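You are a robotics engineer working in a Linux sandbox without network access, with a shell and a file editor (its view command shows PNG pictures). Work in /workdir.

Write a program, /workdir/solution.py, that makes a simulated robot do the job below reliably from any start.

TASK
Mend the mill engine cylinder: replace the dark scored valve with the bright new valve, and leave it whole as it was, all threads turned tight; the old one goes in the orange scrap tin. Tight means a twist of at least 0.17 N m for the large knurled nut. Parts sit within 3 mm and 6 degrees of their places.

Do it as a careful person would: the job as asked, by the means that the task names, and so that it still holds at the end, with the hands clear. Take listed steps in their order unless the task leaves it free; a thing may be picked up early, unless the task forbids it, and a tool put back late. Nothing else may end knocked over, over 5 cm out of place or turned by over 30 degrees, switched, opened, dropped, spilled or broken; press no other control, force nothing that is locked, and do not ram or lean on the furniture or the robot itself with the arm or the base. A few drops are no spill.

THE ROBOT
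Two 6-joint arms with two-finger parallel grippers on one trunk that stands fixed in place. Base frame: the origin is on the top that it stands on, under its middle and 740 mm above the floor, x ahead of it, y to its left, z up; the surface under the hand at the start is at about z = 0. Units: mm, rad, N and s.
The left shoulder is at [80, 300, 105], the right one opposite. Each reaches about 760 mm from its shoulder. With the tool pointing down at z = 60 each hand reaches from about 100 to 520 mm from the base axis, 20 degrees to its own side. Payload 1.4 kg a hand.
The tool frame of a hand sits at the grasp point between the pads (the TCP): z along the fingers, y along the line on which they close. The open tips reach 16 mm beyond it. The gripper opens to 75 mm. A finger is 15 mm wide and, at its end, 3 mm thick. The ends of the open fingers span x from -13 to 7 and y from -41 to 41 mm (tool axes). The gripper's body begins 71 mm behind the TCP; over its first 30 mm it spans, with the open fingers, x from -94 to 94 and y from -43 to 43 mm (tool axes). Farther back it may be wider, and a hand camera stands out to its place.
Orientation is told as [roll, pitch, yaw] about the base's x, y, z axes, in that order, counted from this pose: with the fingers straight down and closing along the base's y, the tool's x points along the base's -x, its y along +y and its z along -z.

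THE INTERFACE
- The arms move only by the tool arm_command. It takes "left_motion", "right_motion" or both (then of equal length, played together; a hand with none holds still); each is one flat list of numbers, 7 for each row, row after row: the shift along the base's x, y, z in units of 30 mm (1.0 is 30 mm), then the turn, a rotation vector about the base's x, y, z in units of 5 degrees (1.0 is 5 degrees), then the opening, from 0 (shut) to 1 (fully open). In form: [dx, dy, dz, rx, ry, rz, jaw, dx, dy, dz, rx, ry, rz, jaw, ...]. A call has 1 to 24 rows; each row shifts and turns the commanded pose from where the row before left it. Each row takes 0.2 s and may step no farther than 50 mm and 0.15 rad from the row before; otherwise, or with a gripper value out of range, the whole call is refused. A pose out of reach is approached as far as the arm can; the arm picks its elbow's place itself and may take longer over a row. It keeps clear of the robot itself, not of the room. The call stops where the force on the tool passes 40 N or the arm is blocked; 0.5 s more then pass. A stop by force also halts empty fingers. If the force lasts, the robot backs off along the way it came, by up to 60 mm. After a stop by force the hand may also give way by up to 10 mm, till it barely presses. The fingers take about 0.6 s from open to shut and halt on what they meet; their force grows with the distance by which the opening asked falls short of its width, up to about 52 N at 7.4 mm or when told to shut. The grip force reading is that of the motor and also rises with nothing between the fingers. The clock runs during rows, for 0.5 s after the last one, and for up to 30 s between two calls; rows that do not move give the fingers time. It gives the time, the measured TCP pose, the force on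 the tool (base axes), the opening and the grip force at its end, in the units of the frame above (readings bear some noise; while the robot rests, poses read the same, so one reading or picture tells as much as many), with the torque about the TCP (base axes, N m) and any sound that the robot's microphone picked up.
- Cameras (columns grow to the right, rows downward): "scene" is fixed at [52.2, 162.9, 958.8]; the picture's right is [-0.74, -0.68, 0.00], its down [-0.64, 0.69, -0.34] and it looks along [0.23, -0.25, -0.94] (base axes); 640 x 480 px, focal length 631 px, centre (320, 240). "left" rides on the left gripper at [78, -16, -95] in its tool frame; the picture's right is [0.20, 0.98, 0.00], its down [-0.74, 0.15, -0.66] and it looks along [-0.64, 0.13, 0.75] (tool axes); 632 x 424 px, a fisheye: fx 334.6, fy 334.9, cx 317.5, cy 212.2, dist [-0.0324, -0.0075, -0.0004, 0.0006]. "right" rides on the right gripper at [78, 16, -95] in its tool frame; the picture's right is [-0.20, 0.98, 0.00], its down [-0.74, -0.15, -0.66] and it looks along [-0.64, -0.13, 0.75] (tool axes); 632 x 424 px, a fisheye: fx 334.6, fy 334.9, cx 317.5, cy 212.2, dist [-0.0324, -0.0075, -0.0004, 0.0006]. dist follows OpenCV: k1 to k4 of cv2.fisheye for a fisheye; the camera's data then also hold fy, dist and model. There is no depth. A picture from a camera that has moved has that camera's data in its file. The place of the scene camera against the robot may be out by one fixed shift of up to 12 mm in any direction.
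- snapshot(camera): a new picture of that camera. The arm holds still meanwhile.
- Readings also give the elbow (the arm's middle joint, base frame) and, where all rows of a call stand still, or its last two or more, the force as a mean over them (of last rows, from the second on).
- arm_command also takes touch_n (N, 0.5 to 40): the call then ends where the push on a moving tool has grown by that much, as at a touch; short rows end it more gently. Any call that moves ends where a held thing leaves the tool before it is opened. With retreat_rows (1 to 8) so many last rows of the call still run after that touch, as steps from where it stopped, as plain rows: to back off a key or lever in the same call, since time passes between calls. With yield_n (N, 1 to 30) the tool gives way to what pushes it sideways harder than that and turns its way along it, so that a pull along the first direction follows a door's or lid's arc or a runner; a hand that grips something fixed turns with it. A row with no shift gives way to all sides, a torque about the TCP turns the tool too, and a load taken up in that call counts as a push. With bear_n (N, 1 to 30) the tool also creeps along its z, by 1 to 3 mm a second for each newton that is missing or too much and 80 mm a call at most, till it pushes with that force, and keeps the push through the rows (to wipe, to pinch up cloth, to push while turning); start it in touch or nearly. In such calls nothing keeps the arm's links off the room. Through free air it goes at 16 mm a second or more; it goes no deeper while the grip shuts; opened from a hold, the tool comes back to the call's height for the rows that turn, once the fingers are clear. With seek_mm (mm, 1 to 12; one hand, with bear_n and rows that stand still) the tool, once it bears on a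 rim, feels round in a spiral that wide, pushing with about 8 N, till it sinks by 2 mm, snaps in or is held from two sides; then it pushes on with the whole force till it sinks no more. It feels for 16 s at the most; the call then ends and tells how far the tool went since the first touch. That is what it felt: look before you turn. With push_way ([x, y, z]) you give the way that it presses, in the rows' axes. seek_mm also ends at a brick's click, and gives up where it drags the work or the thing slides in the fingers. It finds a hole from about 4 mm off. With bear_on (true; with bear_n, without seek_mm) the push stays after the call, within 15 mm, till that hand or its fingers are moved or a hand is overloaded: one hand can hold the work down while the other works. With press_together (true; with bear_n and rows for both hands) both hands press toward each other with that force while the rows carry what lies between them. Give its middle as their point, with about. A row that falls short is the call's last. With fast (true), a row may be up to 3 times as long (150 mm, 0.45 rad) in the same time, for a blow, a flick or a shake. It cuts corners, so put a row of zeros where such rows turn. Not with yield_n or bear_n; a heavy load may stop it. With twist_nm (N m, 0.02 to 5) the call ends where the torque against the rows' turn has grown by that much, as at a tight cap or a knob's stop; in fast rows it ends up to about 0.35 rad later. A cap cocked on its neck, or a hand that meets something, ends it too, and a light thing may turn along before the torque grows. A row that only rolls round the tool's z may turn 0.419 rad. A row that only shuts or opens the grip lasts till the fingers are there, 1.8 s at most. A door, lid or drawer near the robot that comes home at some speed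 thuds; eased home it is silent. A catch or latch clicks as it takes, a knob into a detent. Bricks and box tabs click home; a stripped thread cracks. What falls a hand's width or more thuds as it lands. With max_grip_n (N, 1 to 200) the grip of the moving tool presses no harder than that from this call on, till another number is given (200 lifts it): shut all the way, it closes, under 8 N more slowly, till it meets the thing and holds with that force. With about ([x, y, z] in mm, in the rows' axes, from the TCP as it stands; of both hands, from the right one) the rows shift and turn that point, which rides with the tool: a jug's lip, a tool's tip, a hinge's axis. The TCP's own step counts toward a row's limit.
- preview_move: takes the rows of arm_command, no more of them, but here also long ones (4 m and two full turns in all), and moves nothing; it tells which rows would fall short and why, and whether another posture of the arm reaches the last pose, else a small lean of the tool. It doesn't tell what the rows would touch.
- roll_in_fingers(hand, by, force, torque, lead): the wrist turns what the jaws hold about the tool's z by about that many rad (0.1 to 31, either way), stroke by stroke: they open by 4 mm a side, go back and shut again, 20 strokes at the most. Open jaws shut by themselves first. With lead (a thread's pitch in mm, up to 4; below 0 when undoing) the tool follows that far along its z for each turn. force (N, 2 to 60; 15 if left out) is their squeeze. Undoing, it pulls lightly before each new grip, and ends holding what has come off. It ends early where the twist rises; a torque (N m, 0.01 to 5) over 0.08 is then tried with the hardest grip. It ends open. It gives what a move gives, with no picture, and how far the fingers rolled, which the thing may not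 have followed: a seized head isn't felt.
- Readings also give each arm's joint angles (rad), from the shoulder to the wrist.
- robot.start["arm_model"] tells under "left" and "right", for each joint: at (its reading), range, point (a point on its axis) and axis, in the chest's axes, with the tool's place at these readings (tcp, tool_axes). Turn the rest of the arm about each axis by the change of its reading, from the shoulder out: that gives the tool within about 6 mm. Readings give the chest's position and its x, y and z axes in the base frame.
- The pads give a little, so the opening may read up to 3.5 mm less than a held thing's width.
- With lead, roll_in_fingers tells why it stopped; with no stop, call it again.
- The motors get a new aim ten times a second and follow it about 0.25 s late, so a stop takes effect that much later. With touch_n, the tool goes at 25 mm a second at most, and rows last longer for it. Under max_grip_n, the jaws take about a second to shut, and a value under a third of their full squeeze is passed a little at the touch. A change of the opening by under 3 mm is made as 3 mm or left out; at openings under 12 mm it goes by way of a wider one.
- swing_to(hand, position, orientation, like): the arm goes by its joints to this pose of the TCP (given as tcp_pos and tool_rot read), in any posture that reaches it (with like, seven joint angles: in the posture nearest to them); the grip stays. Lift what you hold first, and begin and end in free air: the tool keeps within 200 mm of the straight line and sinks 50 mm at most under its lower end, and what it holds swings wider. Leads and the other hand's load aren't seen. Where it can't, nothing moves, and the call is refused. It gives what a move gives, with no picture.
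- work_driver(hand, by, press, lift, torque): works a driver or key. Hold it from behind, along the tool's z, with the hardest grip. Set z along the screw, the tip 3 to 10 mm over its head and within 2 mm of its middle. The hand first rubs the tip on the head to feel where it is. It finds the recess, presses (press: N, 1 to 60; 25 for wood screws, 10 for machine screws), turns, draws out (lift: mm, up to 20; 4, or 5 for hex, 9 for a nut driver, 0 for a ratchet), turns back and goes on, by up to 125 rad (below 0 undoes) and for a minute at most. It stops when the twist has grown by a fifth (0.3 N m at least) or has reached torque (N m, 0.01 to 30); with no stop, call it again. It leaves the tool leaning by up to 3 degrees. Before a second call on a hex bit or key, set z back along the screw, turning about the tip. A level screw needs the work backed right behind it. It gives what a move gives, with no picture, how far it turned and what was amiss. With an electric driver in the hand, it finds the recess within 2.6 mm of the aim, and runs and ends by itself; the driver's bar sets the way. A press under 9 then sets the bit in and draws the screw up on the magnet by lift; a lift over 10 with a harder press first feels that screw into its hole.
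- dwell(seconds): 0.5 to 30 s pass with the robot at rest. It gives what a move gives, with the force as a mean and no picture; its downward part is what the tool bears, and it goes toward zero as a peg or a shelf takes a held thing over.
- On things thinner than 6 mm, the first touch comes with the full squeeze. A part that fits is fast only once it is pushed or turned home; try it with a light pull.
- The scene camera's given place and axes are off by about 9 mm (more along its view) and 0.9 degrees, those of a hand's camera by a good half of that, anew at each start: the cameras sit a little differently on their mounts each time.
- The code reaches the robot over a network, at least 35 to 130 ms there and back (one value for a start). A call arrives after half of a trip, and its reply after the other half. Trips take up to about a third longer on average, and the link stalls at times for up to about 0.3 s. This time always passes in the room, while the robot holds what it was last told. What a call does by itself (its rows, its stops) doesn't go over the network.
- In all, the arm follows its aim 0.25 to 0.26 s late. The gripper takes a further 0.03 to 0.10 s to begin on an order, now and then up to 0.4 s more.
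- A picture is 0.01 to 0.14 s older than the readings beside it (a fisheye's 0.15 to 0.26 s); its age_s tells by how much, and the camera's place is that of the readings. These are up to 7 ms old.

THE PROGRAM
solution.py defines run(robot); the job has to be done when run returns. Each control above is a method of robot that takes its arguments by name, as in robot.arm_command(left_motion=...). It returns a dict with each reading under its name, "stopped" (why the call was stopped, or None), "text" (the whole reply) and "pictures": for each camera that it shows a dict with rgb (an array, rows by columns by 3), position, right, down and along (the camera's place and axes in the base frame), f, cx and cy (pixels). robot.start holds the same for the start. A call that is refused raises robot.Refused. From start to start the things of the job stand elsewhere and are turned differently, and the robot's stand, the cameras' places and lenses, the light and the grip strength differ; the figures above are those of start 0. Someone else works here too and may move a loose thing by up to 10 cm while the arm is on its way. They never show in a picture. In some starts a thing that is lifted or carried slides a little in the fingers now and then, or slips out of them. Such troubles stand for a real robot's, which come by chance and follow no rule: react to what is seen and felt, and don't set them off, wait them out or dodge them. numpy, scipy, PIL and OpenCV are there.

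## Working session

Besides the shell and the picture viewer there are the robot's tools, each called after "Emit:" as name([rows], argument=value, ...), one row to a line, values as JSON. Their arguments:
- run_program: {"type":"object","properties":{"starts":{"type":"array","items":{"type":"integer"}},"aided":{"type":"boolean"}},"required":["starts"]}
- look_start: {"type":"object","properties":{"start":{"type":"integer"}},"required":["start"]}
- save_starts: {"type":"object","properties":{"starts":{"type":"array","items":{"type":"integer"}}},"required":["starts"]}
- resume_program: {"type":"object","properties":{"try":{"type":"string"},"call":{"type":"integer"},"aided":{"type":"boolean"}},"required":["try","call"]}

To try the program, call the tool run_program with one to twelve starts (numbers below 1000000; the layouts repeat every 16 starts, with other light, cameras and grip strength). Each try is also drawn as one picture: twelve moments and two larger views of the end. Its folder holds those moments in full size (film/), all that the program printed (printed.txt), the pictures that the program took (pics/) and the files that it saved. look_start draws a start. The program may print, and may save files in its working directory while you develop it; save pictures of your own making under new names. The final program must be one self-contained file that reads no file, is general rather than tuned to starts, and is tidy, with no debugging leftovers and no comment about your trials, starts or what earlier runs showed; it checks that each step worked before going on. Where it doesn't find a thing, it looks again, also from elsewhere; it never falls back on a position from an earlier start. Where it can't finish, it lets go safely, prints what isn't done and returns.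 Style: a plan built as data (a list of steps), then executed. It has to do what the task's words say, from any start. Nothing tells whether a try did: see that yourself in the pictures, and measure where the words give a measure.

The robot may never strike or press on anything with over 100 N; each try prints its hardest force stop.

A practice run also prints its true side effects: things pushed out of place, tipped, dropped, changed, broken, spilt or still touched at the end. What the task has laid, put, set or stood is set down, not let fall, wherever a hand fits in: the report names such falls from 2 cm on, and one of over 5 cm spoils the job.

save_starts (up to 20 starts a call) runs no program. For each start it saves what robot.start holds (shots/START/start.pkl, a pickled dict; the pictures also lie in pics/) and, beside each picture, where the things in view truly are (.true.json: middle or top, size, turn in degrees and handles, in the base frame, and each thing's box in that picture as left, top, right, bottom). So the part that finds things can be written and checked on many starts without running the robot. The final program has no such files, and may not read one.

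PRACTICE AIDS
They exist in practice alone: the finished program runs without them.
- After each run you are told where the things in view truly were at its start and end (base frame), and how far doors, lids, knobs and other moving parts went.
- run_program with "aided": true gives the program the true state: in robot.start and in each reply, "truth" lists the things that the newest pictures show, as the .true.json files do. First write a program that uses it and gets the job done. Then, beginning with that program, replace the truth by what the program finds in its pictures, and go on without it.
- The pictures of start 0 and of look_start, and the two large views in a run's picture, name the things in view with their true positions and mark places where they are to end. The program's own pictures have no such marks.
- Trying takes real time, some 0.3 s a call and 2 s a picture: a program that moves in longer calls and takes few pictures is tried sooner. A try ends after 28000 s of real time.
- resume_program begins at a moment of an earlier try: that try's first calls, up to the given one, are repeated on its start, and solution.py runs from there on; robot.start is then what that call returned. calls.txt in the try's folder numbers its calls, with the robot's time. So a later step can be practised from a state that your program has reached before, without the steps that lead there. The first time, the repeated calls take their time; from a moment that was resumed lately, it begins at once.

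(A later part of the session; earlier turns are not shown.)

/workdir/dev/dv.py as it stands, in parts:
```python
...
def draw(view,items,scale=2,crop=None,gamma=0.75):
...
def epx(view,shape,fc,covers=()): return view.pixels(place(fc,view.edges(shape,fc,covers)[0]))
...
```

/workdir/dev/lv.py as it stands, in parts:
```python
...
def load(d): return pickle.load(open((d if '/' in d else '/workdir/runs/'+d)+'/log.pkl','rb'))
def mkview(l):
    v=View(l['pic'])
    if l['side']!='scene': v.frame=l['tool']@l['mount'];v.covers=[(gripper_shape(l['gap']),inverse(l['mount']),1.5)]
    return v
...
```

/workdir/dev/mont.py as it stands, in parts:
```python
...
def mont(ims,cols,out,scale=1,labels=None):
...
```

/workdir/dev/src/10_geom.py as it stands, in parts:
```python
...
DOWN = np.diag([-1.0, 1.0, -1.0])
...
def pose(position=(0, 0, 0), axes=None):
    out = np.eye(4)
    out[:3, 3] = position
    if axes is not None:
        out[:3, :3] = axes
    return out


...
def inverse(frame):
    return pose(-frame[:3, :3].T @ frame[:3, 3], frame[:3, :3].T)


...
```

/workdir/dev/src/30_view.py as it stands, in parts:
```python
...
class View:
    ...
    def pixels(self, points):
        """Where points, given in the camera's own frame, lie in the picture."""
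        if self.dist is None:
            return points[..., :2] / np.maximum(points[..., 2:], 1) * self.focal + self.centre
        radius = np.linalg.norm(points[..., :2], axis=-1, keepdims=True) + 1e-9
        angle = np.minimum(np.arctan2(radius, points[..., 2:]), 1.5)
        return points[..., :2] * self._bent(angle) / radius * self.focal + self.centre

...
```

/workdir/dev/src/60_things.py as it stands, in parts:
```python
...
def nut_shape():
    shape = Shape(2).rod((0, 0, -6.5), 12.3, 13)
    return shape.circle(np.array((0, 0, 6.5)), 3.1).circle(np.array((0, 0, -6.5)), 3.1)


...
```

```bash
cd /workdir/dev/src; cat 70_bench* 80_moves* 90_job*; cat ../dbg.py
```

```text
# ---------------------------------------------------------------- keeping track


def spot_cylinder(view):
    """The likeliest frame of the cylinder, by the colours of the board and the mat round it, and how well it fits."""
    cell = 6.0
    x, y = np.meshgrid(np.arange(-250, 900, cell), np.arange(-750, 750, cell), indexing="ij")

    def from_above(image, z):
        points = np.stack([x, y, np.full_like(x, z)], axis=-1)
        pixels = view.project(points)
        ahead = (points - view.frame[:3, 3]) @ view.frame[:3, 2] > 0
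        return view.sample(image.astype(np.float32), pixels) * (view.inside(pixels) & ahead)

    wood, mat = from_above(is_wood(view), BOARD_TOP), from_above(is_mat(view), BOARD_TOP)
    blue = from_above(is_blue(view) - 0.5 * (is_wood(view) | is_mat(view)), 70)
    around = np.stack(np.meshgrid(*[np.arange(-60, 61) * cell] * 2, [0], indexing="ij"), axis=-1)[:, :, 0]
    best = (-np.inf, None)
    for yaw in np.arange(0, 360, 3) * DEG:
        u, v = np.moveaxis(around @ turn((0, 0, yaw)), -1, 0)[:2]
        beyond = np.maximum(np.abs(u) - 270, np.abs(v - 55) - 125)
        base = (np.abs(u) < 78) & (np.abs(v) < 52)
        board, rim, body = (beyond < 0) & ~base, (beyond > 0) & (beyond < 40), (np.abs(u) < 45) & (np.abs(v) < 35)
        layers = ((wood, 1.0 * board - rim - 2.0 * base), (mat, 1.0 * rim - board - base), (blue, 8.0 * body))
        score = sum(cv2.filter2D(image, -1, weights.astype(np.float32), borderType=cv2.BORDER_CONSTANT)
                    for image, weights in layers) / board.sum()
        at = np.unravel_index(score.argmax(), score.shape)
        if score[at] > best[0]:
            best = (float(score[at]), flat(x[at], y[at], 0, yaw))
    return best[1], best[0]


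class Bench:
    """The arms and the things, as far as the pictures have shown them.

    A Kalman filter holds the steady error of each joint's reading and where the cylinder stands.
    """

    PASSING_ERROR = np.array([3, 2.5, 2.5, 2.5, 2.5, 2.5]) * 1e-3

    def __init__(self, robot):
        self.robot, self.parts = robot, make_parts()
        self.arms = [Arm(robot, "left"), Arm(robot, "right")]
        self.cylinder = cylinder_shape()
        self.state, self.doubt, self.main = np.zeros(15), None, None

    def assume_cylinder(self, frame):
        self.state[12:] = frame[0, 3], frame[1, 3], yaw_of(frame)
        self.doubt = np.diag(np.r_[[0.022] * 12, 18, 18, 2.5 * DEG] ** 2)
        self.spread_state()

    def spread_state(self):
        for k, arm in enumerate(self.arms):
            arm.root = inverse(flat(self.state[12], self.state[13], 0, self.state[14]))
            arm.offsets = self.state[6 * k:6 * k + 6].copy()

    def landmarks(self):
        shape = Shape().join(self.cylinder)
        for part in self.parts.values():
            if part.fitted:
                shape.join(part.shape, part.frame)
        return shape

    def look(self, arm):
        """Takes a picture, and learns from it how a held part sits and where the hand truly is."""
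        view = arm.snap()
        if arm.held:
            self.see_held(arm, view)
            view.covers.append((arm.held.shape, inverse(arm.mount) @ arm.grip, 1.5))
        view.agree = self.see_landmarks(arm, view)
        return view

    def see_held(self, arm, view):
        edges = functools.partial(view.edges, arm.held.shape)
        for spread in (1.0, 3.0):
            fit = fit_edges([(view, edges)], lambda values: [inverse(arm.mount) @ nudged(arm.grip, values)],
                            np.array([2, 0.4, 2, 0.7 * DEG, 3 * DEG, 0.7 * DEG]) * spread)
            if fit.agree > 0.35:
                arm.grip = nudged(arm.grip, fit.values)
                break
        view.held_agree = fit.agree

    def see_landmarks(self, arm, view):
        own = slice(6 * self.arms.index(arm), 6 * self.arms.index(arm) + 6)
        edges = functools.partial(view.edges, self.landmarks())
        for widen in (1.0, 3.0):
            root = np.linalg.cholesky(self.doubt)

            def frames_of(values):
                state = self.state + root @ values[:15]
                tool = arm.forward(arm.joints + state[own] + values[15:])
                return [inverse(tool @ arm.mount) @ flat(state[12], state[13], 0, state[14])]

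            spread = np.r_[np.ones(15), self.PASSING_ERROR * widen]
            fit = fit_edges([(view, edges)], frames_of, spread)
            if fit.agree > 0.35 and fit.count > 20:
                doubt = np.linalg.inv(0.3 * fit.information + np.diag(spread ** -2.0))[:15, :15]
                self.state = self.state + root @ fit.values[:15]
                self.doubt = root @ doubt @ root.T
                self.spread_state()
                arm.offsets += fit.values[15:]
                view.frame = arm.tool @ arm.mount
                return fit.agree
        return 0.0


# ---------------------------------------------------------------- moving clear of things

UPRIGHTS = (((-48, -32, 24), (48, 32, 126)), ((48, -9, 46), (80, 9, 66)))


def box_distance(points, frame, low, high):
    local = place(inverse(frame), points)
    beyond = np.maximum(low - local, local - np.array(high))
    return np.linalg.norm(np.maximum(beyond, 0), axis=-1) + np.minimum(beyond.max(axis=-1), 0)


def finger_points(gap):
    rims = np.array([[(6.2, 0, 15.5), (6.2, 3, 15.5), (-6.6, 0, 15.5), (-6.6, 3, 15.5)],
                     [(6.2, 1, -11), (6.2, 7.5, -11), (-30, 1, -11), (-30, 7.5, -11)],
                     [(6.2, 2, -55), (6.2, 24, -50), (-70, 3, -55), (-70, 24, -55)]])
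    points = np.vstack([np.linspace(rims[0], rims[1], 4), np.linspace(rims[1], rims[2], 5)[1:]]).reshape(-1, 3)
    return np.vstack([(points + (0, gap / 2, 0)) * (1, side, 1) for side in (-1, 1)])


def body_balls(arm):
    """Balls (x, y, z, radius) that fill the gripper's body, the wrist and the camera."""
    balls = [(x, y, -78, 17) for x in (-78, -55, -32, -9) for y in (-45, -15, 15, 45)]
    balls += [(-44, 0, -120, 40), (-44, 0, -175, 55), (40, 0, -108, 14), (*(arm.mount[:3, 3] + (6, 0, -6)), 22)]
    return np.array(balls, float)


class Room:
    """The boxes that a hand has to keep clear of."""

    def __init__(self, bench, arm, without=()):
        self.arm, origin = arm, np.eye(4)
        self.boxes = [(origin, (-900, -900, -50), (900, 900, 0)), (origin, *BOARD), (origin, *BASE_PLATE)]
        self.boxes += [(origin, *box) for box in UPRIGHTS]
        self.boxes.append((pose((0, 205, 0), turn((-25 * DEG, 0, 0))), (-360, 0, -20), (300, 150, 300)))
        self.boxes += [(arm.root, (-45, -45, 0), (45, 45, 80)), (arm.root, (-25, -25, 0), (25, 25, 900))]
        for other in bench.arms:
            self.boxes.append((pose(other.base), (-45, -45, 0), (45, 45, 130)))
            if other is not arm:
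                self.boxes.append((other.tool, (-100, -65, -230), (100, 65, 16)))
        for part in bench.parts.values():
            if part.frame is not None and not part.fitted and part is not arm.held and part not in without:
                self.boxes.append((part.frame, -part.half, part.half))

    def distance(self, points):
        return np.min([box_distance(points, *box) for box in self.boxes], axis=0)

    def finger_room(self, tool, gap):
        return float(self.distance(place(tool, finger_points(gap))).min())

    def body_room(self, tool):
        balls = body_balls(self.arm)
        return float((self.distance(place(tool, balls[:, :3])) - balls[:, 3]).min())

    def hand_room(self, tool):
        """The room round the hand as it is now, with what it holds."""
        room = min(self.finger_room(tool, self.arm.gap), self.body_room(tool))
        if self.arm.held:
            points = np.array(list(itertools.product((-1, 0, 1), repeat=3))) * self.arm.held.half
            room = min(room, self.distance(place(tool @ self.arm.grip, points)).min())
        return room


def raised(frame, height):
    return shifted(frame, UP * max(0.0, height - frame[2, 3]))


def travel(bench, arm, goal):
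    """Takes the hand to a pose, over whatever is in the way."""
    room, start, routes = Room(bench, arm), arm.tool, []
    ends = room.hand_room(start), room.hand_room(goal)
    for height in (0, 75, 100, 125, 155, 180):
        lift = [raised(start, z) for z in np.linspace(start[2, 3], height, 3)[1:] if z > start[2, 3] + 3]
        drop = [raised(goal, z) for z in np.linspace(height, goal[2, 3], 3)[:-1] if z > goal[2, 3] + 3]
        stops = [arm.leaning(stop) for stop in lift + drop]
        if any(stop is None for stop in stops):
            continue
        path = [arm.joints]
        for stop in stops + [goal]:
            first, last = path[-1], arm.joints_for(stop)
            count = int(np.abs(last - first).max() / 0.09 + 1)
            path += [first + (last - first) * k / count for k in range(1, count + 1)]
        tools, spare = [arm.tool_at(joints) for joints in path], []
        for tool in tools:
            near_ends = [room_there - 3 + 0.25 * length(step_between(tool, end)[:3])
                         for room_there, end in zip(ends, (start, goal))]
            spare.append(room.hand_room(tool) - min(18.0, *near_ends))
        routes.append((min(spare), path))
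        if min(spare) >= 0:
            break
    spare, path = max(routes, key=lambda route: route[0], default=(-99, None))
    if spare < -10:
        raise Trouble(f"the {arm.side} hand has no free way")
    if not arm.follow(path[1:] + path[-1:]):
        raise Trouble(f"the {arm.side} hand was stopped on its way")


def calibrate(bench, arm):
    """Finds how the hand's camera sits, from pictures of the fingers."""
    for distance, height in ((170, 100), (230, 130), (200, 80)):
        spot = hand_pose(arm.pivots[0] * (1, 1, 0) + (distance, 0, height), 0, 25 * DEG)
        travel(bench, arm, arm.root @ spot)
        shots = []
        for gap in (75, 22, 45):
            arm.set_jaw(gap)
            shots.append((arm.snap(), arm.gap))
        mount, agree = calibrate_mount(shots, arm.mount)
        if agree > 0.55:
            arm.mount, arm.calibrated = mount, True
            return
    raise Trouble(f"the {arm.side} camera does not show the fingers")


# ---------------------------------------------------------------- the steps

THREAD_PITCH, HALF_STROKE, NUT_OPENING = 1.0, 1.9, 42.0


def find_cylinder(bench):
    robot = bench.robot
    frame, score = spot_cylinder(View(robot.snapshot(camera="scene")["pictures"]["scene"]))
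    bench.assume_cylinder(frame)
    arm = bench.main = min(bench.arms, key=lambda arm: length(arm.base))
    calibrate(bench, arm)
    bearing = arm.bearing((0, 0))
    travel(bench, arm, arm.leaning(hand_pose(50 * unit(arm.base) + UP * 168, bearing)))
    view = arm.snap()
    view.frame = inverse(arm.root) @ view.frame
    frame, score = spot_cylinder(view)
    if score > 0.4:
        bench.assume_cylinder(frame)
    if not bench.look(arm).agree:
        raise Trouble("the cylinder is not where it seemed to be")
    for side in (1, -1):
        travel(bench, arm, arm.leaning(hand_pose((0, 0, 155), bearing + 1.4 * side)))
        bench.look(arm)


def arc(arm, centre, yaws, heights):
    """The joint path that turns the hand about an upright through centre."""
    count = int(np.ceil(abs(yaws[1] - yaws[0]) / 0.39))
    stops = zip(np.linspace(*yaws, count + 1)[1:], np.linspace(*heights, count + 1)[1:])
    return [arm.joints_for(arm.leaning(hand_pose((*centre[:2], z), yaw), 0.012)) for yaw, z in stops]


def stroke_ends(arm, nut):
    """The lowest and highest yaw of the hand at a nut."""
    middle = arm.bearing(nut.seat[:3, 3]) + arm.offsets[5] * arm.axes[5, 2]
    return middle - HALF_STROKE, middle + HALF_STROKE


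def line_up(bench, arm, goal_of, within=0.6):
    """Looks and corrects till the hand is at the pose that goal_of gives."""
    for _ in range(4):
        bench.look(arm)
        goal = goal_of()
        miss = step_between(arm.tool, goal)
        if length(miss[:3]) < within and length(miss[3:]) < DEG:
            break
        if length(miss[:3]) > 4:
            arm.slide(goal, 6)
        arm.settle(goal, 0.7 * within)
        if length(miss[:3]) < 2.5:
            break
    return goal


def close_on(arm, part, width, force=200):
    arm.set_jaw(0, max_grip_n=force)
    if not -4 < arm.gap - width < 2:
        raise Trouble(f"the fingers did not close on the {part.name}")


def take_hold(arm, part):
    arm.held, arm.grip, part.fitted = part, inverse(arm.tool) @ part.frame, False


def let_go(arm, gap):
    part, arm.held = arm.held, None
    if part:
        part.frame = arm.tool @ arm.grip
    arm.set_jaw(gap)


def rises_when_pulled(arm):
    start, aim = arm.tool[2, 3], arm.aim.copy()
    pulled = arm.leaning(shifted(arm.tool_at(aim), UP * 9), 0.005)
    arm.play([arm.joints_for(pulled, aim)])
    if arm.tool[2, 3] - start > 3:
        return True
    arm.play([aim])
    return False


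def unscrew(bench, nut):
    arm, centre = bench.main, nut.seat[:3, 3]
    low, high = stroke_ends(arm, nut)
    height, rise = centre[2] + nut.grip_height, THREAD_PITCH * HALF_STROKE / np.pi
    arm.set_jaw(NUT_OPENING)
    travel(bench, arm, arm.leaning(hand_pose((*centre[:2], 153), low)))
    bench.look(arm)
    arm.slide(hand_pose((*centre[:2], height), low), 8)
    line_up(bench, arm, lambda: hand_pose((*centre[:2], height), low), 1.0)
    for stroke in range(20):
        close_on(arm, nut, 2 * nut.half[0])
        arm.follow(arc(arm, centre, (low, high), (height, height + rise)), fast=True)
        show(arm, 'turned')
        if stroke >= 8 and rises_when_pulled(arm):
            nut.frame = arm.tool @ pose((0, 0, nut.grip_height - 1), DOWN)
            take_hold(arm, nut)
            arm.slide(arm.leaning(hand_pose((*centre[:2], 153), high), 0.01), 5)
            bench.look(arm)
            return
        arm.set_jaw(NUT_OPENING)
        height = min(height + 0.75 * rise, centre[2] + nut.grip_height + 5)
        arm.follow(arc(arm, centre, (high, low), (height, height)), fast=True)
    raise Trouble(f"the {nut.name} does not come off")


import pickle, time
np.set_printoptions(precision=2,suppress=True,linewidth=220)
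LOG=[];_out=open('log.txt','w');_t0=time.time()
def say(*a): print(*a,file=_out,flush=True)
def dump(): pickle.dump(LOG,open('log.pkl','wb'))
class Spy:
    def __init__(s,robot,n=0): s.r=robot;s.start=robot.start;s.Refused=robot.Refused;s.n=n;s.truth=robot.start.get('truth');s.t=0
    def __getattr__(s,name):
        def call(**kw):
            r=getattr(s.r,name)(**kw);s.n+=1;s.t=r.get('time_s',s.t)
            s.truth=r.get('truth')
            if name=='snapshot': s.pic=r['pictures'][kw['camera']]
            extra=[l for l in r['text'].split('\n') if not l.startswith(('left_','right_','chest','time_s','taken')) and 'joints allow' not in l]
            if extra or r['stopped']: say('   #%d'%s.n,name,r['stopped'],extra)
            return r
        return call
_snap=Arm.snap
def snap(self):
    v=_snap(self)
    LOG.append(dict(n=self.robot.n,side=self.side,pic=self.robot.pic,tool=self.tool,mount=self.mount.copy(),gap=self.gap,joints=self.joints.copy(),offsets=self.offsets.copy(),truth=self.robot.truth,root=self.root.copy()))
    return v
Arm.snap=snap
_look=Bench.look
def look(self,arm):
    b=arm.tool;v=_look(self,arm)
    LOG[-1].update(tool=arm.tool,root=arm.root.copy(),held=arm.held and arm.held.name,grip=arm.grip,parts={k:(p.frame,p.fitted) for k,p in self.parts.items()})
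    say('   look #%d t=%.0f'%(arm.robot.n,arm.robot.t),arm.side[0],'%.2f'%v.agree,'at',arm.tool[:3,3].round(1),'moved',step_between(b,arm.tool)[:3].round(1),(arm.offsets*1e3).round(0),self.state[12:].round(2),*(['held %.2f'%v.held_agree,arm.grip[:3,3].round(1),(arm.grip[:2,2]/DEG).round(1)] if arm.held else []))
    return v
Bench.look=look
def tr(robot,*names):
    return [(t['name'].split()[-1],t['centre'],t.get('yaw'),t.get('tilt')) for t in (robot.truth or []) if 'centre' in t and any(n in t['name'] for n in names)]
def show(A,tag):
    T=A.tool;say('#%d t=%.0f'%(A.robot.n,A.robot.t),tag,'p',T[:3,3],'z',T[:2,2]/DEG,'yaw %.1f'%(np.arctan2(-T[0,1],T[1,1])/DEG),'F',A.force,'T',A.torque,'gap',A.gap,A.grip_force)
```

View /workdir/start0/pics/000_scene.png

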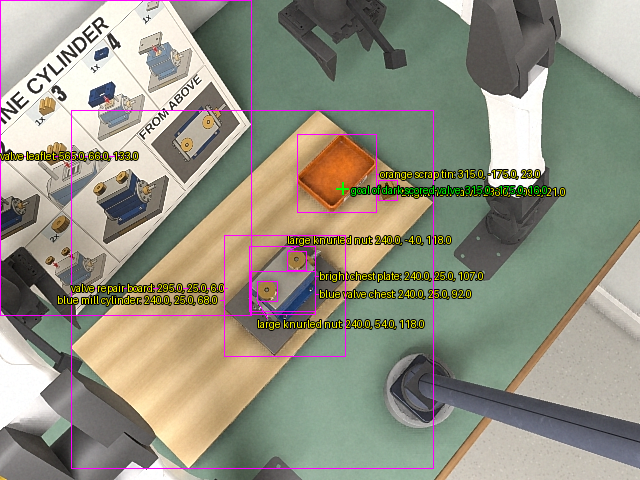

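```bash
cd /workdir/dev; cat e8.py; cat lv.py; cat dv.py; cat state.py | head -30; cat mont.py; cat ../shots/0/pics/000_scene.true.json | head -c 2500
```

```text
def run(robot):
  robot=Spy(robot)
  try:
    c=tuple(int(x) for x in [t for t in robot.start['truth'] if t['name']=='blue valve chest'][0]['centre'][:2])
    grip,off,which,fin={(290,75):(10,0,'rear nut','own'),(240,25):(14,0,'front nut','twist'),(240,175):(20,2.5,'rear nut','own'),(190,25):(7,1.2,'front nut','roll'),(240,125):(10,3.5,'front nut','roll')}[c]
    B=Bench(robot);find_cylinder(B);A=B.main;nut=B.parts[which];unscrew(B,nut);say(tr(robot,'nut'))
    low,high=stroke_ends(A,nut);centre=nut.seat[:3,3];yaw=high
    def goal(z):
        g=hand_pose((0,0,0),yaw);return A.leaning(shifted(g,np.array([centre[0]+off,0,z])-place(g,A.grip[:3,3])),0.01)
    line_up(B,A,lambda:goal(123+6.5+2),0.5);show(A,'above');say(tr(robot,'nut'))
    A.slide(goal(123+6.5-9),2);show(A,'down');say(tr(robot,'nut'),(A.tool@A.grip)[:3,3]);B.look(A)
    if (A.tool@A.grip)[2,3]>127:
        A.play([A.aim],bear_n=6,seek_mm=5);show(A,'seek');say(tr(robot,'nut'),(A.tool@A.grip)[:3,3]);B.look(A)
    z=A.tool[2,3]-2;A.held=None;seen=0
    for k in range(14):
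        if k: close_on(A,nut,24.6,grip if k>2 else 200);show(A,'shut')
        A.follow(arc(A,centre,(high,low),(z,z-0.6)),fast=True);show(A,'turned');say(tr(robot,'nut'))
        if k==2: say('pull',rises_when_pulled(A));show(A,'pulled')
        if abs(A.torque[2])>0.17: seen+=1
        A.set_jaw(42);z=max(130.5,min(z,135)-0.55)
        A.follow(arc(A,centre,(low,high),(z,z)),fast=True)
        if k in (0,4,8) : nut.fitted=False;B.look(A)
        if seen>=2: break
    y=high
    if fin=='own':
        close_on(A,nut,24.6);show(A,'shut')
        for k in range(24):
            A.follow(arc(A,centre,(y,y-0.025),(z,z)));y-=.025;show(A,'tight');say('   lag',(A.aim-A.joints)[5].round(3),[t[2] for t in tr(robot,'nut')])
    if fin=='twist':
        close_on(A,nut,24.6);show(A,'shut')
        for tq in (0.2,0.3,0.5):
            y=np.arctan2(-A.tool[0,1],A.tool[1,1]);y=high+wrapped(y-high)
            A.play(sum([arc(A,centre,(y-.05*i,y-.05*i-.05),(z,z)) for i in range(12)],[]),twist_nm=tq);show(A,'twist');say(tr(robot,'nut'))
    if fin=='roll':
        for tq in (0.25,0.4):
            r=robot.roll_in_fingers(hand='left',by=2,torque=tq,lead=1.0);A.take(r,True);show(A,'rolled');say(tr(robot,'nut'))
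    A.set_jaw(42);A.slide(A.leaning(shifted(A.tool,UP*20)));nut.fitted=True;nut.frame=nut.seat;B.look(A)
  finally: dump()
from dv import *
def last(k=-1): return sorted(glob.glob('/workdir/runs/*'))[k]
def load(d): return pickle.load(open((d if '/' in d else '/workdir/runs/'+d)+'/log.pkl','rb'))
def mkview(l):
    v=View(l['pic'])
    if l['side']!='scene': v.frame=l['tool']@l['mount'];v.covers=[(gripper_shape(l['gap']),inverse(l['mount']),1.5)]
    return v
def marks(l):
    v=mkview(l);P=make_parts();sh=cylinder_shape();out=[];cov=[]
    if 'parts' not in l: return []
    for k,(f,fitted) in l['parts'].items():
        if k==l['held']: fc=inverse(l['mount'])@l['grip'];out.append(epx(v,P[k].shape,fc));cov=[(P[k].shape,fc,1.5)]
        elif fitted: sh.join(P[k].shape,f)
        elif f is not None: out.append(epx(v,P[k].shape,inverse(v.frame)@f))
    return [epx(v,sh,inverse(v.frame),cov)]+([np.vstack(out)] if out else [])
if __name__=='__main__':
    L=load(last() if sys.argv[1]=='-' else sys.argv[1]);ns=[int(x) for x in sys.argv[2].split(',')]
    sc=float(sys.argv[3]) if len(sys.argv)>3 else 1
    crop=[int(x) for x in sys.argv[4].split(',')] if len(sys.argv)>4 and sys.argv[4]!='-' else (0,0,640,480)
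    S=[min(L,key=lambda l:abs(l['n']-n)) for n in ns]
    ims=[draw(mkview(l),marks(l) if len(sys.argv)<6 else [],sc,crop) for l in S]
    mont(ims,max(1,min(len(ims),1550//ims[0].shape[1])),'/tmp/a.png',1,[l['n'] for l in S])
import glob,pickle,os,sys,json,time
import numpy as np
np.set_printoptions(precision=2,suppress=True,linewidth=220)
for f in sorted(glob.glob('/workdir/dev/src/*.py')): exec(compile(open(f).read(),f,'exec'),globals())
from mont import mont
def draw(view,items,scale=2,crop=None,gamma=0.75):
    im=(255*(view.rgb[:,:,::-1]/255.)**gamma).astype(np.uint8)
    im=cv2.resize(im,None,fx=scale,fy=scale,interpolation=cv2.INTER_CUBIC)
    cols=[(0,0,255),(0,255,0),(255,0,255),(255,255,0),(0,255,255),(255,0,0)]
    for k,px in enumerate(items):
        for a in px:
            x,y=((a+.5)*scale).astype(int);im[max(y-1,0):max(y+1,0),max(x-1,0):max(x+1,0)]=cols[k%6]
    if crop is not None:
        x0,y0,x1,y1=[int(max(0,c)*scale) for c in crop];im=im[y0:y1,x0:x1]
    return im
def epx(view,shape,fc,covers=()): return view.pixels(place(fc,view.edges(shape,fc,covers)[0]))
def truth(s,name):
    return [t for t in json.load(open(f'/workdir/shots/{s}/pics/000_scene.true.json'))['things'] if t['name']==name and 'centre' in t]
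import base64
STATE=pickle.loads(base64.b64decode(b'gASVHxYAAAAAAAB9lCiMBXN0YXJ0lH2UKIwHc3RvcHBlZJROjAR0ZXh0lFiwAgAAdGltZV9zOiAwLjAKbGVmdF90Y3BfcG9zOiBbMzk3LjAsIDI5NS4xLCAxMTIuOV0KbGVmdF90b29sX3JvdDogWy0wLjAwOSwgMC4wMTUsIDAuMDAyXQpsZWZ0X2Z0X2ZvcmNlOiBbMC4xLCAtMC4xLCAtMS4wXQpsZWZ0X3RvcnF1ZTogWzAuMCwgLTAuMDEsIDAuMDNdCmxlZnRfZmluZ2VyX2dhcDogNzQuOQpsZWZ0X2dyaXBwZXJfZm9yY2U6IDAuMQpsZWZ0X2pvaW50IGFuZ2xlczogWzAuMDA5LCAwLjQ0MiwgMC4wLCAxLjMzNSwgMS4zODEsIDEuNTYyLCAwLjAxXQpsZWZ0X2VsYm93OiBbMTkzLjEsIDI5OS4wLCAzNDQuMF0KcmlnaHRfdGNwX3BvczogWzM5Ni4wLCAtMjk1LjgsIDExOS43XQpyaWdodF90b29sX3JvdDogWzAuMDA3LCAwLjAzNSwgLTAuMDA1XQpyaWdodF9mdF9mb3JjZTogWy0wLjksIDAuNSwgLTAuMV0KcmlnaHRfdG9ycXVlOiBbMC4wLCAwLjAsIDAuMF0KcmlnaHRfZmluZ2VyX2dhcDogNzQuOQpyaWdodF9ncmlwcGVyX2ZvcmNlOiAwLjAKcmlnaHRfam9pbnQgYW5nbGVzOiBbMC4wMDcsIDAuNDU3LCAwLjAsIDEuMjg4LCAxLjQzMSwgMS41NjQsIDAuMDEyXQpyaWdodF9lbGJvdzogWzE5Ny4wLCAtMjk4LjksIDM0Mi4wXQpjaGVzdCBwb3NpdGlvbjogWzAuMSwgLTAuMSwgMTA0LjldCmNoZXN0IGF4ZXM6IFtbMS4wLCAwLjAsIDAuMF0sIFswLjAsIDEuMCwgMC4wXSwgWzAuMCwgMC4wLCAxLjBdXZSMBnRpbWVfc5RHAAAAAAAAAACMDGxlZnRfdGNwX3Bvc5RdlChHQHjQAAAAAABHQHJxmZmZmZpHQFw5mZmZmZpljA1sZWZ0X3Rvb2xfcm90lF2UKEe/gm6XjU/fO0c/jrhR64UeuEc/YGJN0vGp/GWMDWxlZnRfZnRfZm9yY2WUXZQoRz+5mZmZmZmaR7+5mZmZmZmaR7/wAAAAAAAAZYwLbGVmdF90b3JxdWWUXZQoRwAAAAAAAAAAR7+EeuFHrhR7Rz+euFHrhR64ZYwPbGVmdF9maW5nZXJfZ2FwlEdAUrmZmZmZmowSbGVmdF9ncmlwcGVyX2ZvcmNllEc/uZmZmZmZmowRbGVmdF9qb2ludCBhbmdsZXOUXZQoRz+CbpeNT987Rz/cSbpeNT99RwAAAAAAAAAARz/1XCj1wo9cRz/2GJN0vGp/Rz/4/fO2RaHLRz+EeuFHrhR7ZYwKbGVmdF9lbGJvd5RdlChHQGgjMzMzMzNHQHKwAAAAAABHQHWAAAAAAABljA1yaWdodF90Y3BfcG9zlF2UKEdAeMAAAAAAAEfAcnzMzMzMzUdAXezMzMzMzWWMDnJpZ2h0X3Rvb2xfcm90lF2UKEc/fKwIMSbpeUc/oeuFHrhR7Ee/dHrhR64Ue2WMDnJpZ2h0X2Z0X2ZvcmNllF2UKEe/7MzMzMzMzUc/4AAAAAAAAEe/uZmZmZmZmmWMDHJpZ2h0X3RvcnF1ZZRdlChHAAAAAAAAAABHAAAAAAAAAABHAAAAAAAAAABljBByaWdodF9maW5nZXJfZ2FwlEdAUrmZmZmZmowTcmlnaHRfZ3JpcHBlcl9mb3JjZZRHAAAAAAAAAACMEnJpZ2h0X2pvaW50IGFuZ2xlc5RdlChHP3ysCDEm6XlHP90/fO2RaHNHAAAAAAAAAABHP/SbpeNT989HP/blYEGJN0xHP/kGJN0vGqBHP4iTdLxqfvpljAtyaWdodF9lbGJvd5RdlChHQGigAAAAAABHwHKuZmZmZmZHQHVgAAAAAABljA5jaGVzdCBwb3NpdGlvbpRdlChHP7mZmZmZmZpHv7mZmZmZmZpHQFo5mZmZmZpljApjaGVzdCBheGVzlF2UKF2UKEc/8AAAAAAAAEcAAAAAAAAAAEcAAAAAAAAAAGVdlChHAAAAAAAAAABHP/AAAAAAAABHAAAAAAAAAABlXZQoRwAAAAAAAAAARwAAAAAAAAAARz/wAAAAAAAAZWWMCHBpY3R1cmVzlH2UKIwFc2NlbmWUfZQojAhwb3NpdGlvbpSMFm51bXB5Ll9jb3JlLm11bHRpYXJyYXmUjAxfcmVjb25zdHJ1Y3SUk5SMBW51bXB5lIwHbmRhcnJh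eZSTlEsAhZRDAWKUh5RSlChLAUsDhZRoMowFZHR5cGWUk5SMAmY4lImIh5RSlChLA4wBPJROTk5K/////0r/////SwB0lGKJQxgzMzMzM9NXQM3MzMzMTDjAZmZmZmbij0CUdJRijAVyaWdodJRoMWg0SwCFlGg2h5RSlChLAUsDhZRoPolDGMX+snvysJA/HqfoSC7/778AAAAAAAAAAJR0lGKMBGRvd26UaDFoNEsAhZRoNoeUUpQoSwFLA4WUaD6JQxi9UpYhjnXvv/yp8dJNYpC/OwFNhA1Px7+UdJRijAVhbG9uZ5RoMWg0SwCFlGg2h5RSlChLAUsDhZRoPolDGDsBTYQNT8c/+n5qvHSTaD+BBMWPMXfvv5R0lGKMAWaUR0CCPmZmZmZmjAJjeJRHQHQAAAAAAACMAmN5lEdAbgAAAAAAAIwFYWdlX3OURz+ysCDEm6XjjANyZ2KUaDFoNEsAhZRoNoeUUpQoSwFLCEsISwOHlGg7jAJ1MZSJiIeUUpQoSwOMAXyUTk5OSv////9K/////0sAdJRiiUPAAAAAAAAAAAAAAAAAAAAAAAAAAAAAAAAAAAAAAAAAAAAAAAAAAAAAAAAAAAAAAAAAAAAAAAAAAAAAAAAAAAAAAAAAAAAAAAAAAAAAAAAAAAAAAAAAAAAAAAAAAAAAAAAAAAAAAAAAAAAAAAAAAAAAAAAAAAAAAAAAAAAAAAAAAAAAAAAAAAAAAAAAAAAAAAAAAAAAAAAAAAAAAAAAAAAAAAAAAAAAAAAAAAAAAAAAAAAAAAAAAAAAAAAAAAAAAAAAlHSUYnWMBXJpZ2h0lH2UKIwIcG9zaXRpb26UaDFoNEsAhZRoNoeUUpQoSwFLA4WUaD6JQxgzMzMzMyN0QAAAAAAAaHHAAAAAAABAa0CUdJRijAVyaWdodJRoMWg0SwCFlGg2h5RSlChLAUsDhZRoPolDGAdfmEwVjMo/WKg1zTtO7z/8qfHSTWJQv5R0lGKMBGRvd26UaDFoNEsAhZRoNoeUUpQoSwFLA4WUaD6JQxhB8WPMXUvoP5yiI7n8h8S/OiNKe4Mv5D+UdJRijAVhbG9uZ5RoMWg0SwCFlGg2h5RSlChLAUsDhZRoPolDGHbgnBGlveM/KqkT0ETYwL+iRbbz/dTov5R0lGJoWEdAdOmZmZmZmowCY3iUR0Bz2AAAAAAAjAJjeZRHQGqGZmZmZmaMAmZ5lEdAdO5mZmZmZowEZGlzdJRoMWg0SwCFlGg2h5RSlChLAUsEhZRoPolDIILix5i7lqC/uB6F61G4fr8tQxzr4jY6v2EyVTAqqUM/lHSUYowFbW9kZWyUjAdmaXNoZXlllIwFYWdlX3OURz/MrAgxJul5aFxoMWg0SwCFlGg2h5RSlChLAUsISwhLA4eUaGOJQ8AAAAAAAAAAAAAAAAAAAAAAAAAAAAAAAAAAAAAAAAAAAAAAAAAAAAAAAAAAAAAAAAAAAAAAAAAAAAAAAAAAAAAAAAAAAAAAAAAAAAAAAAAAAAAAAAAAAAAAAAAAAAAAAAAAAAAAAAAAAAAAAAAAAAAAAAAAAAAAAAAAAAAAAAAAAAAAAAAAAAAAAAAAAAAAAAAAAAAAAAAAAAAAAAAAAAAAAAAAAAAAAAAAAAAAAAAAAAAAAAAAAAAAAAAAAAAAAACUdJRidYwEbGVmdJR9lCiMCHBvc2l0aW9ulGgxaDRLAIWUaDaHlFKUKEsBSwOFlGg+iUMYAAAAAAAIdEDNzMzMzIxxQJqZmZmZKWpAlHSUYowFcmlnaHSUaDFoNEsAhZRoNoeUUpQoSwFLA4WUaD6JQxgcfGEyVTDKv8NkqmBUUu8/ukkMAiuHdr+UdJRijARkb3dulGgxaDRLAIWUaDaHlFKUKEsBSwOFlGg+iUMYklz+Q/rt5z/ysFBrmnfEP1dbsb/snuQ/lHSUYowFYWxvbmeUaDFoNEsAhZRoNoeUUpQoSwFLA4WUaD6JQxhL6gQ0ETbkP2N/2T15WMA/1QloImx46L+UdJRiaFhHQHTpmZmZmZqMAmN4lEdAc9gAAAAAAIwCY3mUR0BqhmZmZmZmjAJmeZRHQHTuZmZmZmaMBGRpc3SUaDFoNEsAhZRoNoeUUpQoSwFLBIWUaD6JQyCC4seYu5agv7gehetRuH6/LUMc6+I2Or9hMlUwKqlDP5R0lGKMBW1vZGVslIwHZmlzaGV5ZZSMBWFnZV9zlEc/yXjU/fO2RmhcaDFoNEsAhZRoNoeUUpQoSwFLCEsISwOHlGhjiUPAAAAAAAAAAAAAAAAAAAAAAAAAAAAAAAAAAAAAAAAAAAAAAAAAAAAAAAAAAAAAAAAAAAAAAAAAAAAAAAAAAAAAAAAAAAAAAAAAAAAAAAAAAAAAAAAAAAAAAAAA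AAAAAAAAAAAAAAAAAAAAAAAAAAAAAAAAAAAAAAAAAAAAAAAAAAAAAAAAAAAAAAAAAAAAAAAAAAAAAAAAAAAAAAAAAAAAAAAAAAAAAAAAAAAAAAAAAAAAAAAAAAAAAAAAAAAAAAAAlHSUYnV1jAlhcm1fbW9kZWyUfZQoaJl9lCiMAmF0lF2UKEc/g6kqMFUyYUc/3Dn/1g6U7kcAAAAAAAAAAEc/9VzltCRfW0c/9hgqmTC+Dkc/+QBeXzDn/0c/hzltCRfWtmWMBXJhbmdllF2UKF2UKEfABKorFwT/Q0dACCfFrEcbSGVdlChHv/iTAWSEDhdHQAB51eSjgydlXZQoRwAAAAAAAAAARwAAAAAAAAAAZV2UKEc/od+5OJtSAEdACG9EkSmIkGVdlChHv/iTAWSEDhdHP/iTAWSEDhdlXZQoRz+h37k4m1IAR0AI2oBJZntfZV2UKEfAAHnV5KODJ0dAAHnV5KODJ2VljAVwb2ludJRdlChdlChHQE4AAAAAAABHQHLAAAAAAABHwERzMzMzMzNlXZQoR0BUAAAAAAAAR0ByvMzMzMzNRwAAAAAAAAAAZV2UKEdAVAAAAAAAAEdAcrzMzMzMzUcAAAAAAAAAAGVdlChHQGgWZmZmZmZHQHKrMzMzMzNHQG3ZmZmZmZplXZQoR0B7zMzMzMzNR0ByhMzMzMzNR0Bu8AAAAAAAZV2UKEdAfjGZmZmZmkdAcoAAAAAAAEdAZZzMzMzMzWVdlChHQHuxmZmZmZpHQHKAAAAAAABHQGFJmZmZmZplZYwEYXhpc5RdlChdlChHAAAAAAAAAABHAAAAAAAAAABHv/AAAAAAAABlXZQoRz+DqSowVTJhRz/wAAAAAAAARwAAAAAAAAAAZV2UKEcAAAAAAAAAAEcAAAAAAAAAAEcAAAAAAAAAAGVdlChHP4OpKjBVMmFHP/AAAAAAAABHAAAAAAAAAABlXZQoRz+DqSowVTJhRz/wAAAAAAAARwAAAAAAAAAAZV2UKEc/7/5ckdFOPEe/g6kqMFUyYUe/j752yLQ5WGVdlChHP4/y5I6Kcd5HP4BiTdLxqfxHP+/+XJHRTjxlZYwGc2xpZGVzlF2UKImJiYmJiYlljAN0Y3CUXZQoR0B40AAAAAAAR0BybmZmZmZmR0AgAAAAAAAAZYwJdG9vbF9heGVzlF2UKF2UKEe/7/8uSOinHke/XX2/SH/Lkkc/j/Lkjopx3mVdlChHv18hLXcxj8VHP/AAAAAAAABHv4BiTdLxqfxlXZQoR7+P8uSOinHeR7+AYk3S8an8R7/v/lyR0U48ZWV1aGh9lChozV2UKEc/fVPN3W4EwEc/3UnPVurIYEcAAAAAAAAAAEc/9JprULDyfEc/9uPxQSBbwEc/+QYaYNRWLkc/iE9Mbm2b5WVoz12UKF2UKEfABKorFwT/Q0dACCfFrEcbSGVdlChHv/iTAWSEDhdHQAB51eSjgydlXZQoRwAAAAAAAAAARwAAAAAAAAAAZV2UKEc/od+5OJtSAEdACG9EkSmIkGVdlChHv/iTAWSEDhdHP/iTAWSEDhdlXZQoRz+h37k4m1IAR0AI2oBJZntfZV2UKEfAAHnV5KODJ0dAAHnV5KODJ2VlaNhdlChdlChHQE4AAAAAAABHwHLAAAAAAABHwERzMzMzMzNlXZQoR0BUAAAAAAAAR8ByvMzMzMzNRwAAAAAAAAAAZV2UKEdAVAAAAAAAAEfAcrzMzMzMzUcAAAAAAAAAAGVdlChHQGiTMzMzMzNHwHKwAAAAAABHQG2czMzMzM1lXZQoR0B8BMzMzMzNR8BykzMzMzMzR0BvrMzMzMzNZV2UKEdAflTMzMzMzUfAcpAAAAAAAEdAZkMzMzMzM2VdlChHQHvJmZmZmZpHwHKQAAAAAABHQGIGZmZmZmZlZWjhXZQoXZQoRwAAAAAAAAAARwAAAAAAAAAARz/wAAAAAAAAZV2UKEe/fRTjvNNahkc/8AAAAAAAAEcAAAAAAAAAAGVdlChHAAAAAAAAAABHAAAAAAAAAABHAAAAAAAAAABlXZQoR799FOO801qGRz/wAAAAAAAARwAAAAAAAAAAZV2UKEe/fRTjvNNahkc/8AAAAAAAAEcAAAAAAAAAAGVdlChHv+/7FbVz6rNHv30U47zTWoZHP6GPxQSBbwBlXZQoR7+hj8UEgW8ARz96n752yLQ5R7/v+xW1c+qzZWVo6l2UKImJiYmJiYllaOxdlChHQHjBmZmZmZpHwHKAAAAAAABHQC2ZmZmZmZplaO5dlChdlChHv+/7FbVz6rNHP3OpKjBVMmFHP6Gc4HX2/SJlXZQoRz9047zTWoWIRz/wAAAAAAAARz95zgdfb9IgZV2UKEe/oY/FBIFvAEc/ep++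dsi0OUe/7/sVtXPqs2VldXV1jAVtb3VudJRoMWg0SwCFlGg2h5RSlChLAUsESwSGlGg7jAJmOJSJiIeUUpQoSwNoP05OTkr/////Sv////9LAHSUYolDgFFNbqQUsso/miYjzL6a579R5sVUtYzkv2PDXrASDFRAQ664zdVL7z+3gs9keFLEPyRrthwqUME/CrKSbWNuJsBT1x4U++NhPyeym3QaAOW/QyRv1Rol6D+eqdg+8jZYwAAAAAAAAAAAAAAAAAAAAAAAAAAAAAAAAAAAAAAAAPA/lHSUYowHb2Zmc2V0c5RoMWg0SwCFlGg2h5RSlChLAUsGhZRqGgEAAIlDMAO+pj0/wYq/x9EGQpUed78fFaooi8GDPwySHdVcsYE/+Ha2+Rz+Jz+Ju17pf4ShP5R0lGJ1Lg=='))
import sys,cv2,numpy as np
def mont(ims,cols,out,scale=1,labels=None):
    ims=[cv2.resize(i,None,fx=scale,fy=scale,interpolation=cv2.INTER_CUBIC if scale>1 else cv2.INTER_AREA) if scale!=1 else i.copy() for i in ims]
    h=max(i.shape[0] for i in ims);w=max(i.shape[1] for i in ims)
    rows=-(-len(ims)//cols);M=np.zeros((rows*h,cols*w,3),np.uint8)
    for k,i in enumerate(ims):
        if i.ndim==2: i=cv2.cvtColor(i,cv2.COLOR_GRAY2BGR)
        if labels: cv2.putText(i,str(labels[k]),(3,14),0,0.45,(0,255,255),1)
        M[k//cols*h:k//cols*h+i.shape[0],k%cols*w:k%cols*w+i.shape[1]]=i
    cv2.imwrite(out,M)
{"time_s": 0.0, "things": [{"name": "bright new valve", "centre": [236.0, -209.0, 21.0], "size": [24.0, 22.0, 17.0], "yaw": 66.0, "tilt": 0, "foot_top_z": [12.0, 29.0], "box": [378, 180, 397, 200]}, {"name": "blue valve chest", "centre": [240.0, 25.0, 92.0], "size": [78.0, 50.0, 20.0], "yaw": -90.0, "tilt": 0, "foot_top_z": [82.0, 102.0], "box": [250, 271, 315, 314]}, {"name": "bright chest plate", "centre": [240.0, 25.0, 107.0], "size": [78.0, 50.0, 10.0], "yaw": -90.0, "tilt": 0, "foot_top_z": [102.0, 112.0], "box": [249, 246, 315, 311]}, {"name": "large knurled nut", "centre": [240.0, 54.0, 118.0], "size": [25.0, 25.0, 13.0], "yaw": -90.0, "tilt": 0, "foot_top_z": [112.0, 125.0], "box": [257, 281, 277, 301]}, {"name": "large knurled nut", "centre": [240.0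, -4.0, 118.0], "size": [25.0, 25.0, 13.0], "yaw": -90.0, "tilt": 0, "foot_top_z": [112.0, 125.0], "box": [287, 251, 306, 270]}, {"name": "orange scrap tin", "top": [315.0, -175.0, 16.0], "size": [96.0, 66.0], "yaw": -90.0}, {"name": "orange scrap tin", "centre": [315.0, -175.0, 23.0], "size": [110.0, 80.0, 22.0], "yaw": -90.0, "tilt": 0, "foot_top_z": [12.0, 34.0], "box": [297, 134, 376, 212]}, {"name": "yellow duster", "centre": [279.0, 506.0, 13.0], "corners": [[178.0, 590.0, 1.0], [166.0, 430.0, 1.0], [383.0, 436.0, 1.0], [379.0, 591.0, 1.0]], "top_z": 46.0, "own_corners": [[166.0, 430.0, 1.0], [383.0, 436.0, 1.0], [379.0, 591.0, 1.0], [178.0, 590.0, 1.0]], "lies_open": 0.4}, {"name": "valve leaflet", "centre": [565.0, 66.0, 133.0], "size": [420.0, 193.0, 265.0], "yaw": -85.0, "tilt": 0, "foot_top_z": [0.0, 265.0], "box": [0, 0, 251, 315]}, {"name": "valve repair board", "centre": [295.0, 25.0, 6.0], "size": [540.0, 250.0, 12.0], "yaw": -90.0, "tilt": 0, "foot_top_z": [0.0, 12.0], "box": [71, 110, 433, 468]}, {"name": "blue mill cylinder", "centre": [240.0, 25.0, 68.0], "size": [156.0, 104.0, 111.0], "yaw": -90.0, "tilt": 0, "foot_top_z": [12.0, 123.0], "box": [224, 235, 345, 356]}]}
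```

```bash
cd /workdir/dev; for r in 011_start2 011_start0 011_start15 011_start11 011_start1; do echo $r; grep -n "held" ../runs/$r/log.txt | cut -c1-220; done; python - <<'E'
from lv import *
L=load('011_start2')
for l in L: print(l['n'],l.get('held'),l['gap'],end=' | ')
E
```

```text
011_start2
16:   look #69 t=106 l 0.69 at [-29.2   0.4 153.7] moved [0.4 1.4 0.4] [  6.  10. -15.  26.  -2.  37.] [286.98  70.15  -1.58] held 0.61 [-1.5  0.2 11.6] [-2.5  0.1]
18:   look #70 t=106 l 0.70 at [-29.6   0.7 154.3] moved [-0.5  0.3  0.6] [  7.  10. -17.  28.  -0.  41.] [286.91  69.78  -1.58] held 0.64 [-2.3  0.2 12.6] [-1.9  0.2]
19:   look #76 t=110 l 0.72 at [-27.   -0.6 143.8] moved [-0.1  0.2 -0.2] [  8.  10. -16.  29.   1.  45.] [286.58  69.73  -1.58] held 0.71 [-4.1  0.4 14.5] [0.  0.3]
20:   look #83 t=115 l 0.71 at [-25.   -1.6 145.9] moved [ 1.2 -0.4  0.7] [ 12.   4. -12.  25.   2.  44.] [286.06  70.36  -1.58] held 0.76 [-5.7  0.5 16.4] [1.5 0.3]
25:   look #91 t=121 l 0.71 at [-23.7  -0.2 141.4] moved [-1.2  0.1 -0.5] [  9.   7. -14.  30.   2.  45.] [286.    70.27  -1.58] held 0.82 [-5.8  0.5 16.4] [1.7 0.5]
67:   #145 arm_command stopped in row 7 (left hand): the held thing left the tool; the commanded pose is now the measured one ['stopped in row 7 (left hand): the held thing left the tool; the commanded pose is now the me
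011_start0
16:   look #64 t=107 l 0.64 at [ 29.3   0.  152.8] moved [ 2.  -0.2  1.2] [  4.  -7.  10.  27.  38. -41.] [235.09  31.02  -1.57] held 0.76 [ 0.   0.6 12.3] [0.3 0.4]
18:   look #65 t=107 l 0.64 at [ 29.4   0.  152.8] moved [0. 0. 0.] [  4.  -8.  12.  27.  38. -38.] [234.81  31.32  -1.57] held 0.83 [-1.1  0.9 13.5] [1.5 0.4]
19:   look #73 t=114 l 0.63 at [ 30.1  -1.  145. ] moved [ 0.1 -0.6 -0.6] [  5.  -8.  13.  26.  36. -39.] [234.74  31.27  -1.57] held 0.87 [-1.5  0.9 14. ] [1.7 0.4]
24:   look #81 t=121 l 0.63 at [ 30.2   0.1 138.9] moved [-0.3  0.2  0.4] [  5. -10.  14.  27.  39. -38.] [234.76  31.46  -1.57] held 0.85 [-1.4  0.9 13.9] [1.6 0.3]
011_start15
16:   look #66 t=109 l 0.81 at [-29.   -0.6 157.6] moved [1.4 0.1 1.5] [  3.   3. -17. -34.   4.  48.] [252.55 172.28  -1.57] held 0.56 [ 0.6 -0.  13.5] [-1.7 -0. ]
18:   look #67 t=109 l 0.81 at [-28.9  -0.6 157.6] moved [ 0.  -0.1  0. ] [  3.   3. -17. -34.   3.  48.] [252.67 172.29  -1.57] held 0.58 [-0.   0.1 14.3] [-1.1 -0. ]
19:   look #75 t=116 l 0.77 at [-26.9  -0.1 144.3] moved [-0.1 -0.4 -0.3] [  2.   3. -16. -35.   3.  45.] [252.89 172.34  -1.57] held 0.71 [-1.7  0.5 16.2] [ 1.1 -0.1]
20:   look #83 t=122 l 0.75 at [-24.5  -0.4 146.1] moved [0.2 0.6 0. ] [  2.   4. -17. -37.   3.  45.] [253.09 172.39  -1.57] held 0.74 [-2.6  0.7 17.4] [ 2.3 -0. ]
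21:   look #87 t=125 l 0.74 at [-24.    0.2 149. ] moved [-0.2 -0.1  0.1] [  1.   4. -18. -35.   3.  46.] [253.12 172.39  -1.57] held 0.73 [-2.8  0.7 17.7] [ 2.6 -0. ]
26:   look #95 t=132 l 0.72 at [-23.6   0.4 144.7] moved [-0.  -0.3  0.2] [  2.   4. -18. -34.   3.  46.] [253.14 172.38  -1.57] held 0.75 [-2.6  0.8 17.5] [ 2.2 -0.1]
30:   look #97 t=149 l 0.71 at [-18.1   0.8 142.6] moved [-0.3 -0.1 -0.3] [ -2.   4. -17. -34.   0.  46.] [253.27 172.41  -1.57] held 0.76 [-2.7  0.8 17.5] [ 2.6 -0.2]
011_start11
16:   look #67 t=110 l 0.65 at [ 30.5  -0.  153.6] moved [ 2.1 -0.1  1.4] [  1.   2.  -3.  -1.  43. -49.] [195.12  30.18  -1.57] held 0.66 [-1.8  0.3  9.9] [-0.7  0.1]
18:   look #68 t=110 l 0.65 at [ 30.5  -0.  153.6] moved [0. 0. 0.] [  2.   3.  -4.  -1.  43. -47.] [195.01  29.86  -1.57] held 0.70 [-3.2  0.5 11.4] [0.8 0.2]
19:   look #76 t=116 l 0.66 at [ 31.8  -1.3 141.9] moved [-0.2  0.   0.2] [  2.   1.  -3.   1.  44. -44.] [194.81  30.14  -1.57] held 0.78 [-4.4  0.9 12.9] [2.  0.2]
20:   look #83 t=121 l 0.67 at [ 33.9  -2.3 143.3] moved [-0.2  0.4 -0.1] [  1.   1.  -2.   1.  45. -43.] [194.65  30.2   -1.57] held 0.79 [-5.   1.2 13.6] [2.6 0.2]
25:   look #87 t=125 l 0.67 at [ 34.8  -2.  139.2] moved [-0.6  0.6  0. ] [ -0.   1.  -2.   0.  46. -44.] [194.67  30.04  -1.57] held 0.84 [-5.1  1.1 13.7] [2.7 0. ]
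011_start1
16:   look #68 t=107 l 0.69 at [ 28.7   1.3 152.3] moved [1.2 0.8 0.7] [ 3. -3. -1.  7. 11. 23.] [239.68 124.69  -1.58] held 0.72 [-1.6  0.5 12.3] [ 2.2 -0.1]
18:   look #69 t=107 l 0.69 at [ 28.8   1.3 152.4] moved [0.1 0.  0.1] [ 3. -3. -1.  7. 11. 25.] [239.69 124.67  -1.58] held 0.72 [-1.9  0.6 12.6] [ 2.5 -0.2]
19:   look #77 t=113 l 0.68 at [ 34.4  -1.  142.9] moved [ 0.4 -0.9 -0.1] [ 6. -4. -1.  8. 11. 27.] [239.6  124.96  -1.57] held 0.75 [-2.   0.6 12.9] [ 2.6 -0.2]
24:   look #84 t=119 l 0.67 at [ 33.6  -0.6 139. ] moved [0.1 0.2 0.1] [ 6. -3. -2. 10. 12. 28.] [239.56 125.14  -1.57] held 0.75 [-1.8  0.6 12.6] [ 2.2 -0.2]
77:   #148 arm_command stopped in row 2 (left hand): the held thing left the tool; the commanded pose is now the measured one ['stopped in row 2 (left hand): the held thing left the tool; the commanded pose is now the me
4 None 74.9 | 6 None 21.4 | 8 None 44.5 | 10 None 44.5 | 11 None 44.5 | 13 None 44.5 | 16 None 44.5 | 19 None 41.3 | 21 None 41.3 | 69 rear nut 23.4 | 70 rear nut 23.4 | 76 rear nut 23.4 | 83 rear nut 23.4 | 91 rear nut 23.4 | 95 None 41.3 | 114 None 42.1 | 131 None 42.1 | 179 None 42.5 | 
```

```bash
cd /workdir/dev; cat > /tmp/v.py <<'E'
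import sys;sys.path.insert(0,'/workdir/dev')
from lv import *
ims=[]
for r in '011_start2 011_start0 011_start15 011_start11 011_start1'.split():
    L=load(r);l=[l for l in L if l.get('held')][0];v=mkview(l)
    g=pose((0,0,11),DOWN);fc=inverse(l['mount'])@g
    c=v.pixels(fc[:3,3]).astype(int)
    ims.append(draw(v,[epx(v,nut_shape(),fc)] if len(ims)%1==0 else [],4,(c[0]-55,c[1]-55,c[0]+55,c[1]+55)))
    if len(ims)==1: ims.append(draw(v,[],4,(c[0]-55,c[1]-55,c[0]+55,c[1]+55)))
mont(ims,3,'/tmp/a.png')
E
python /tmp/v.py
```

```text
(no output)
```

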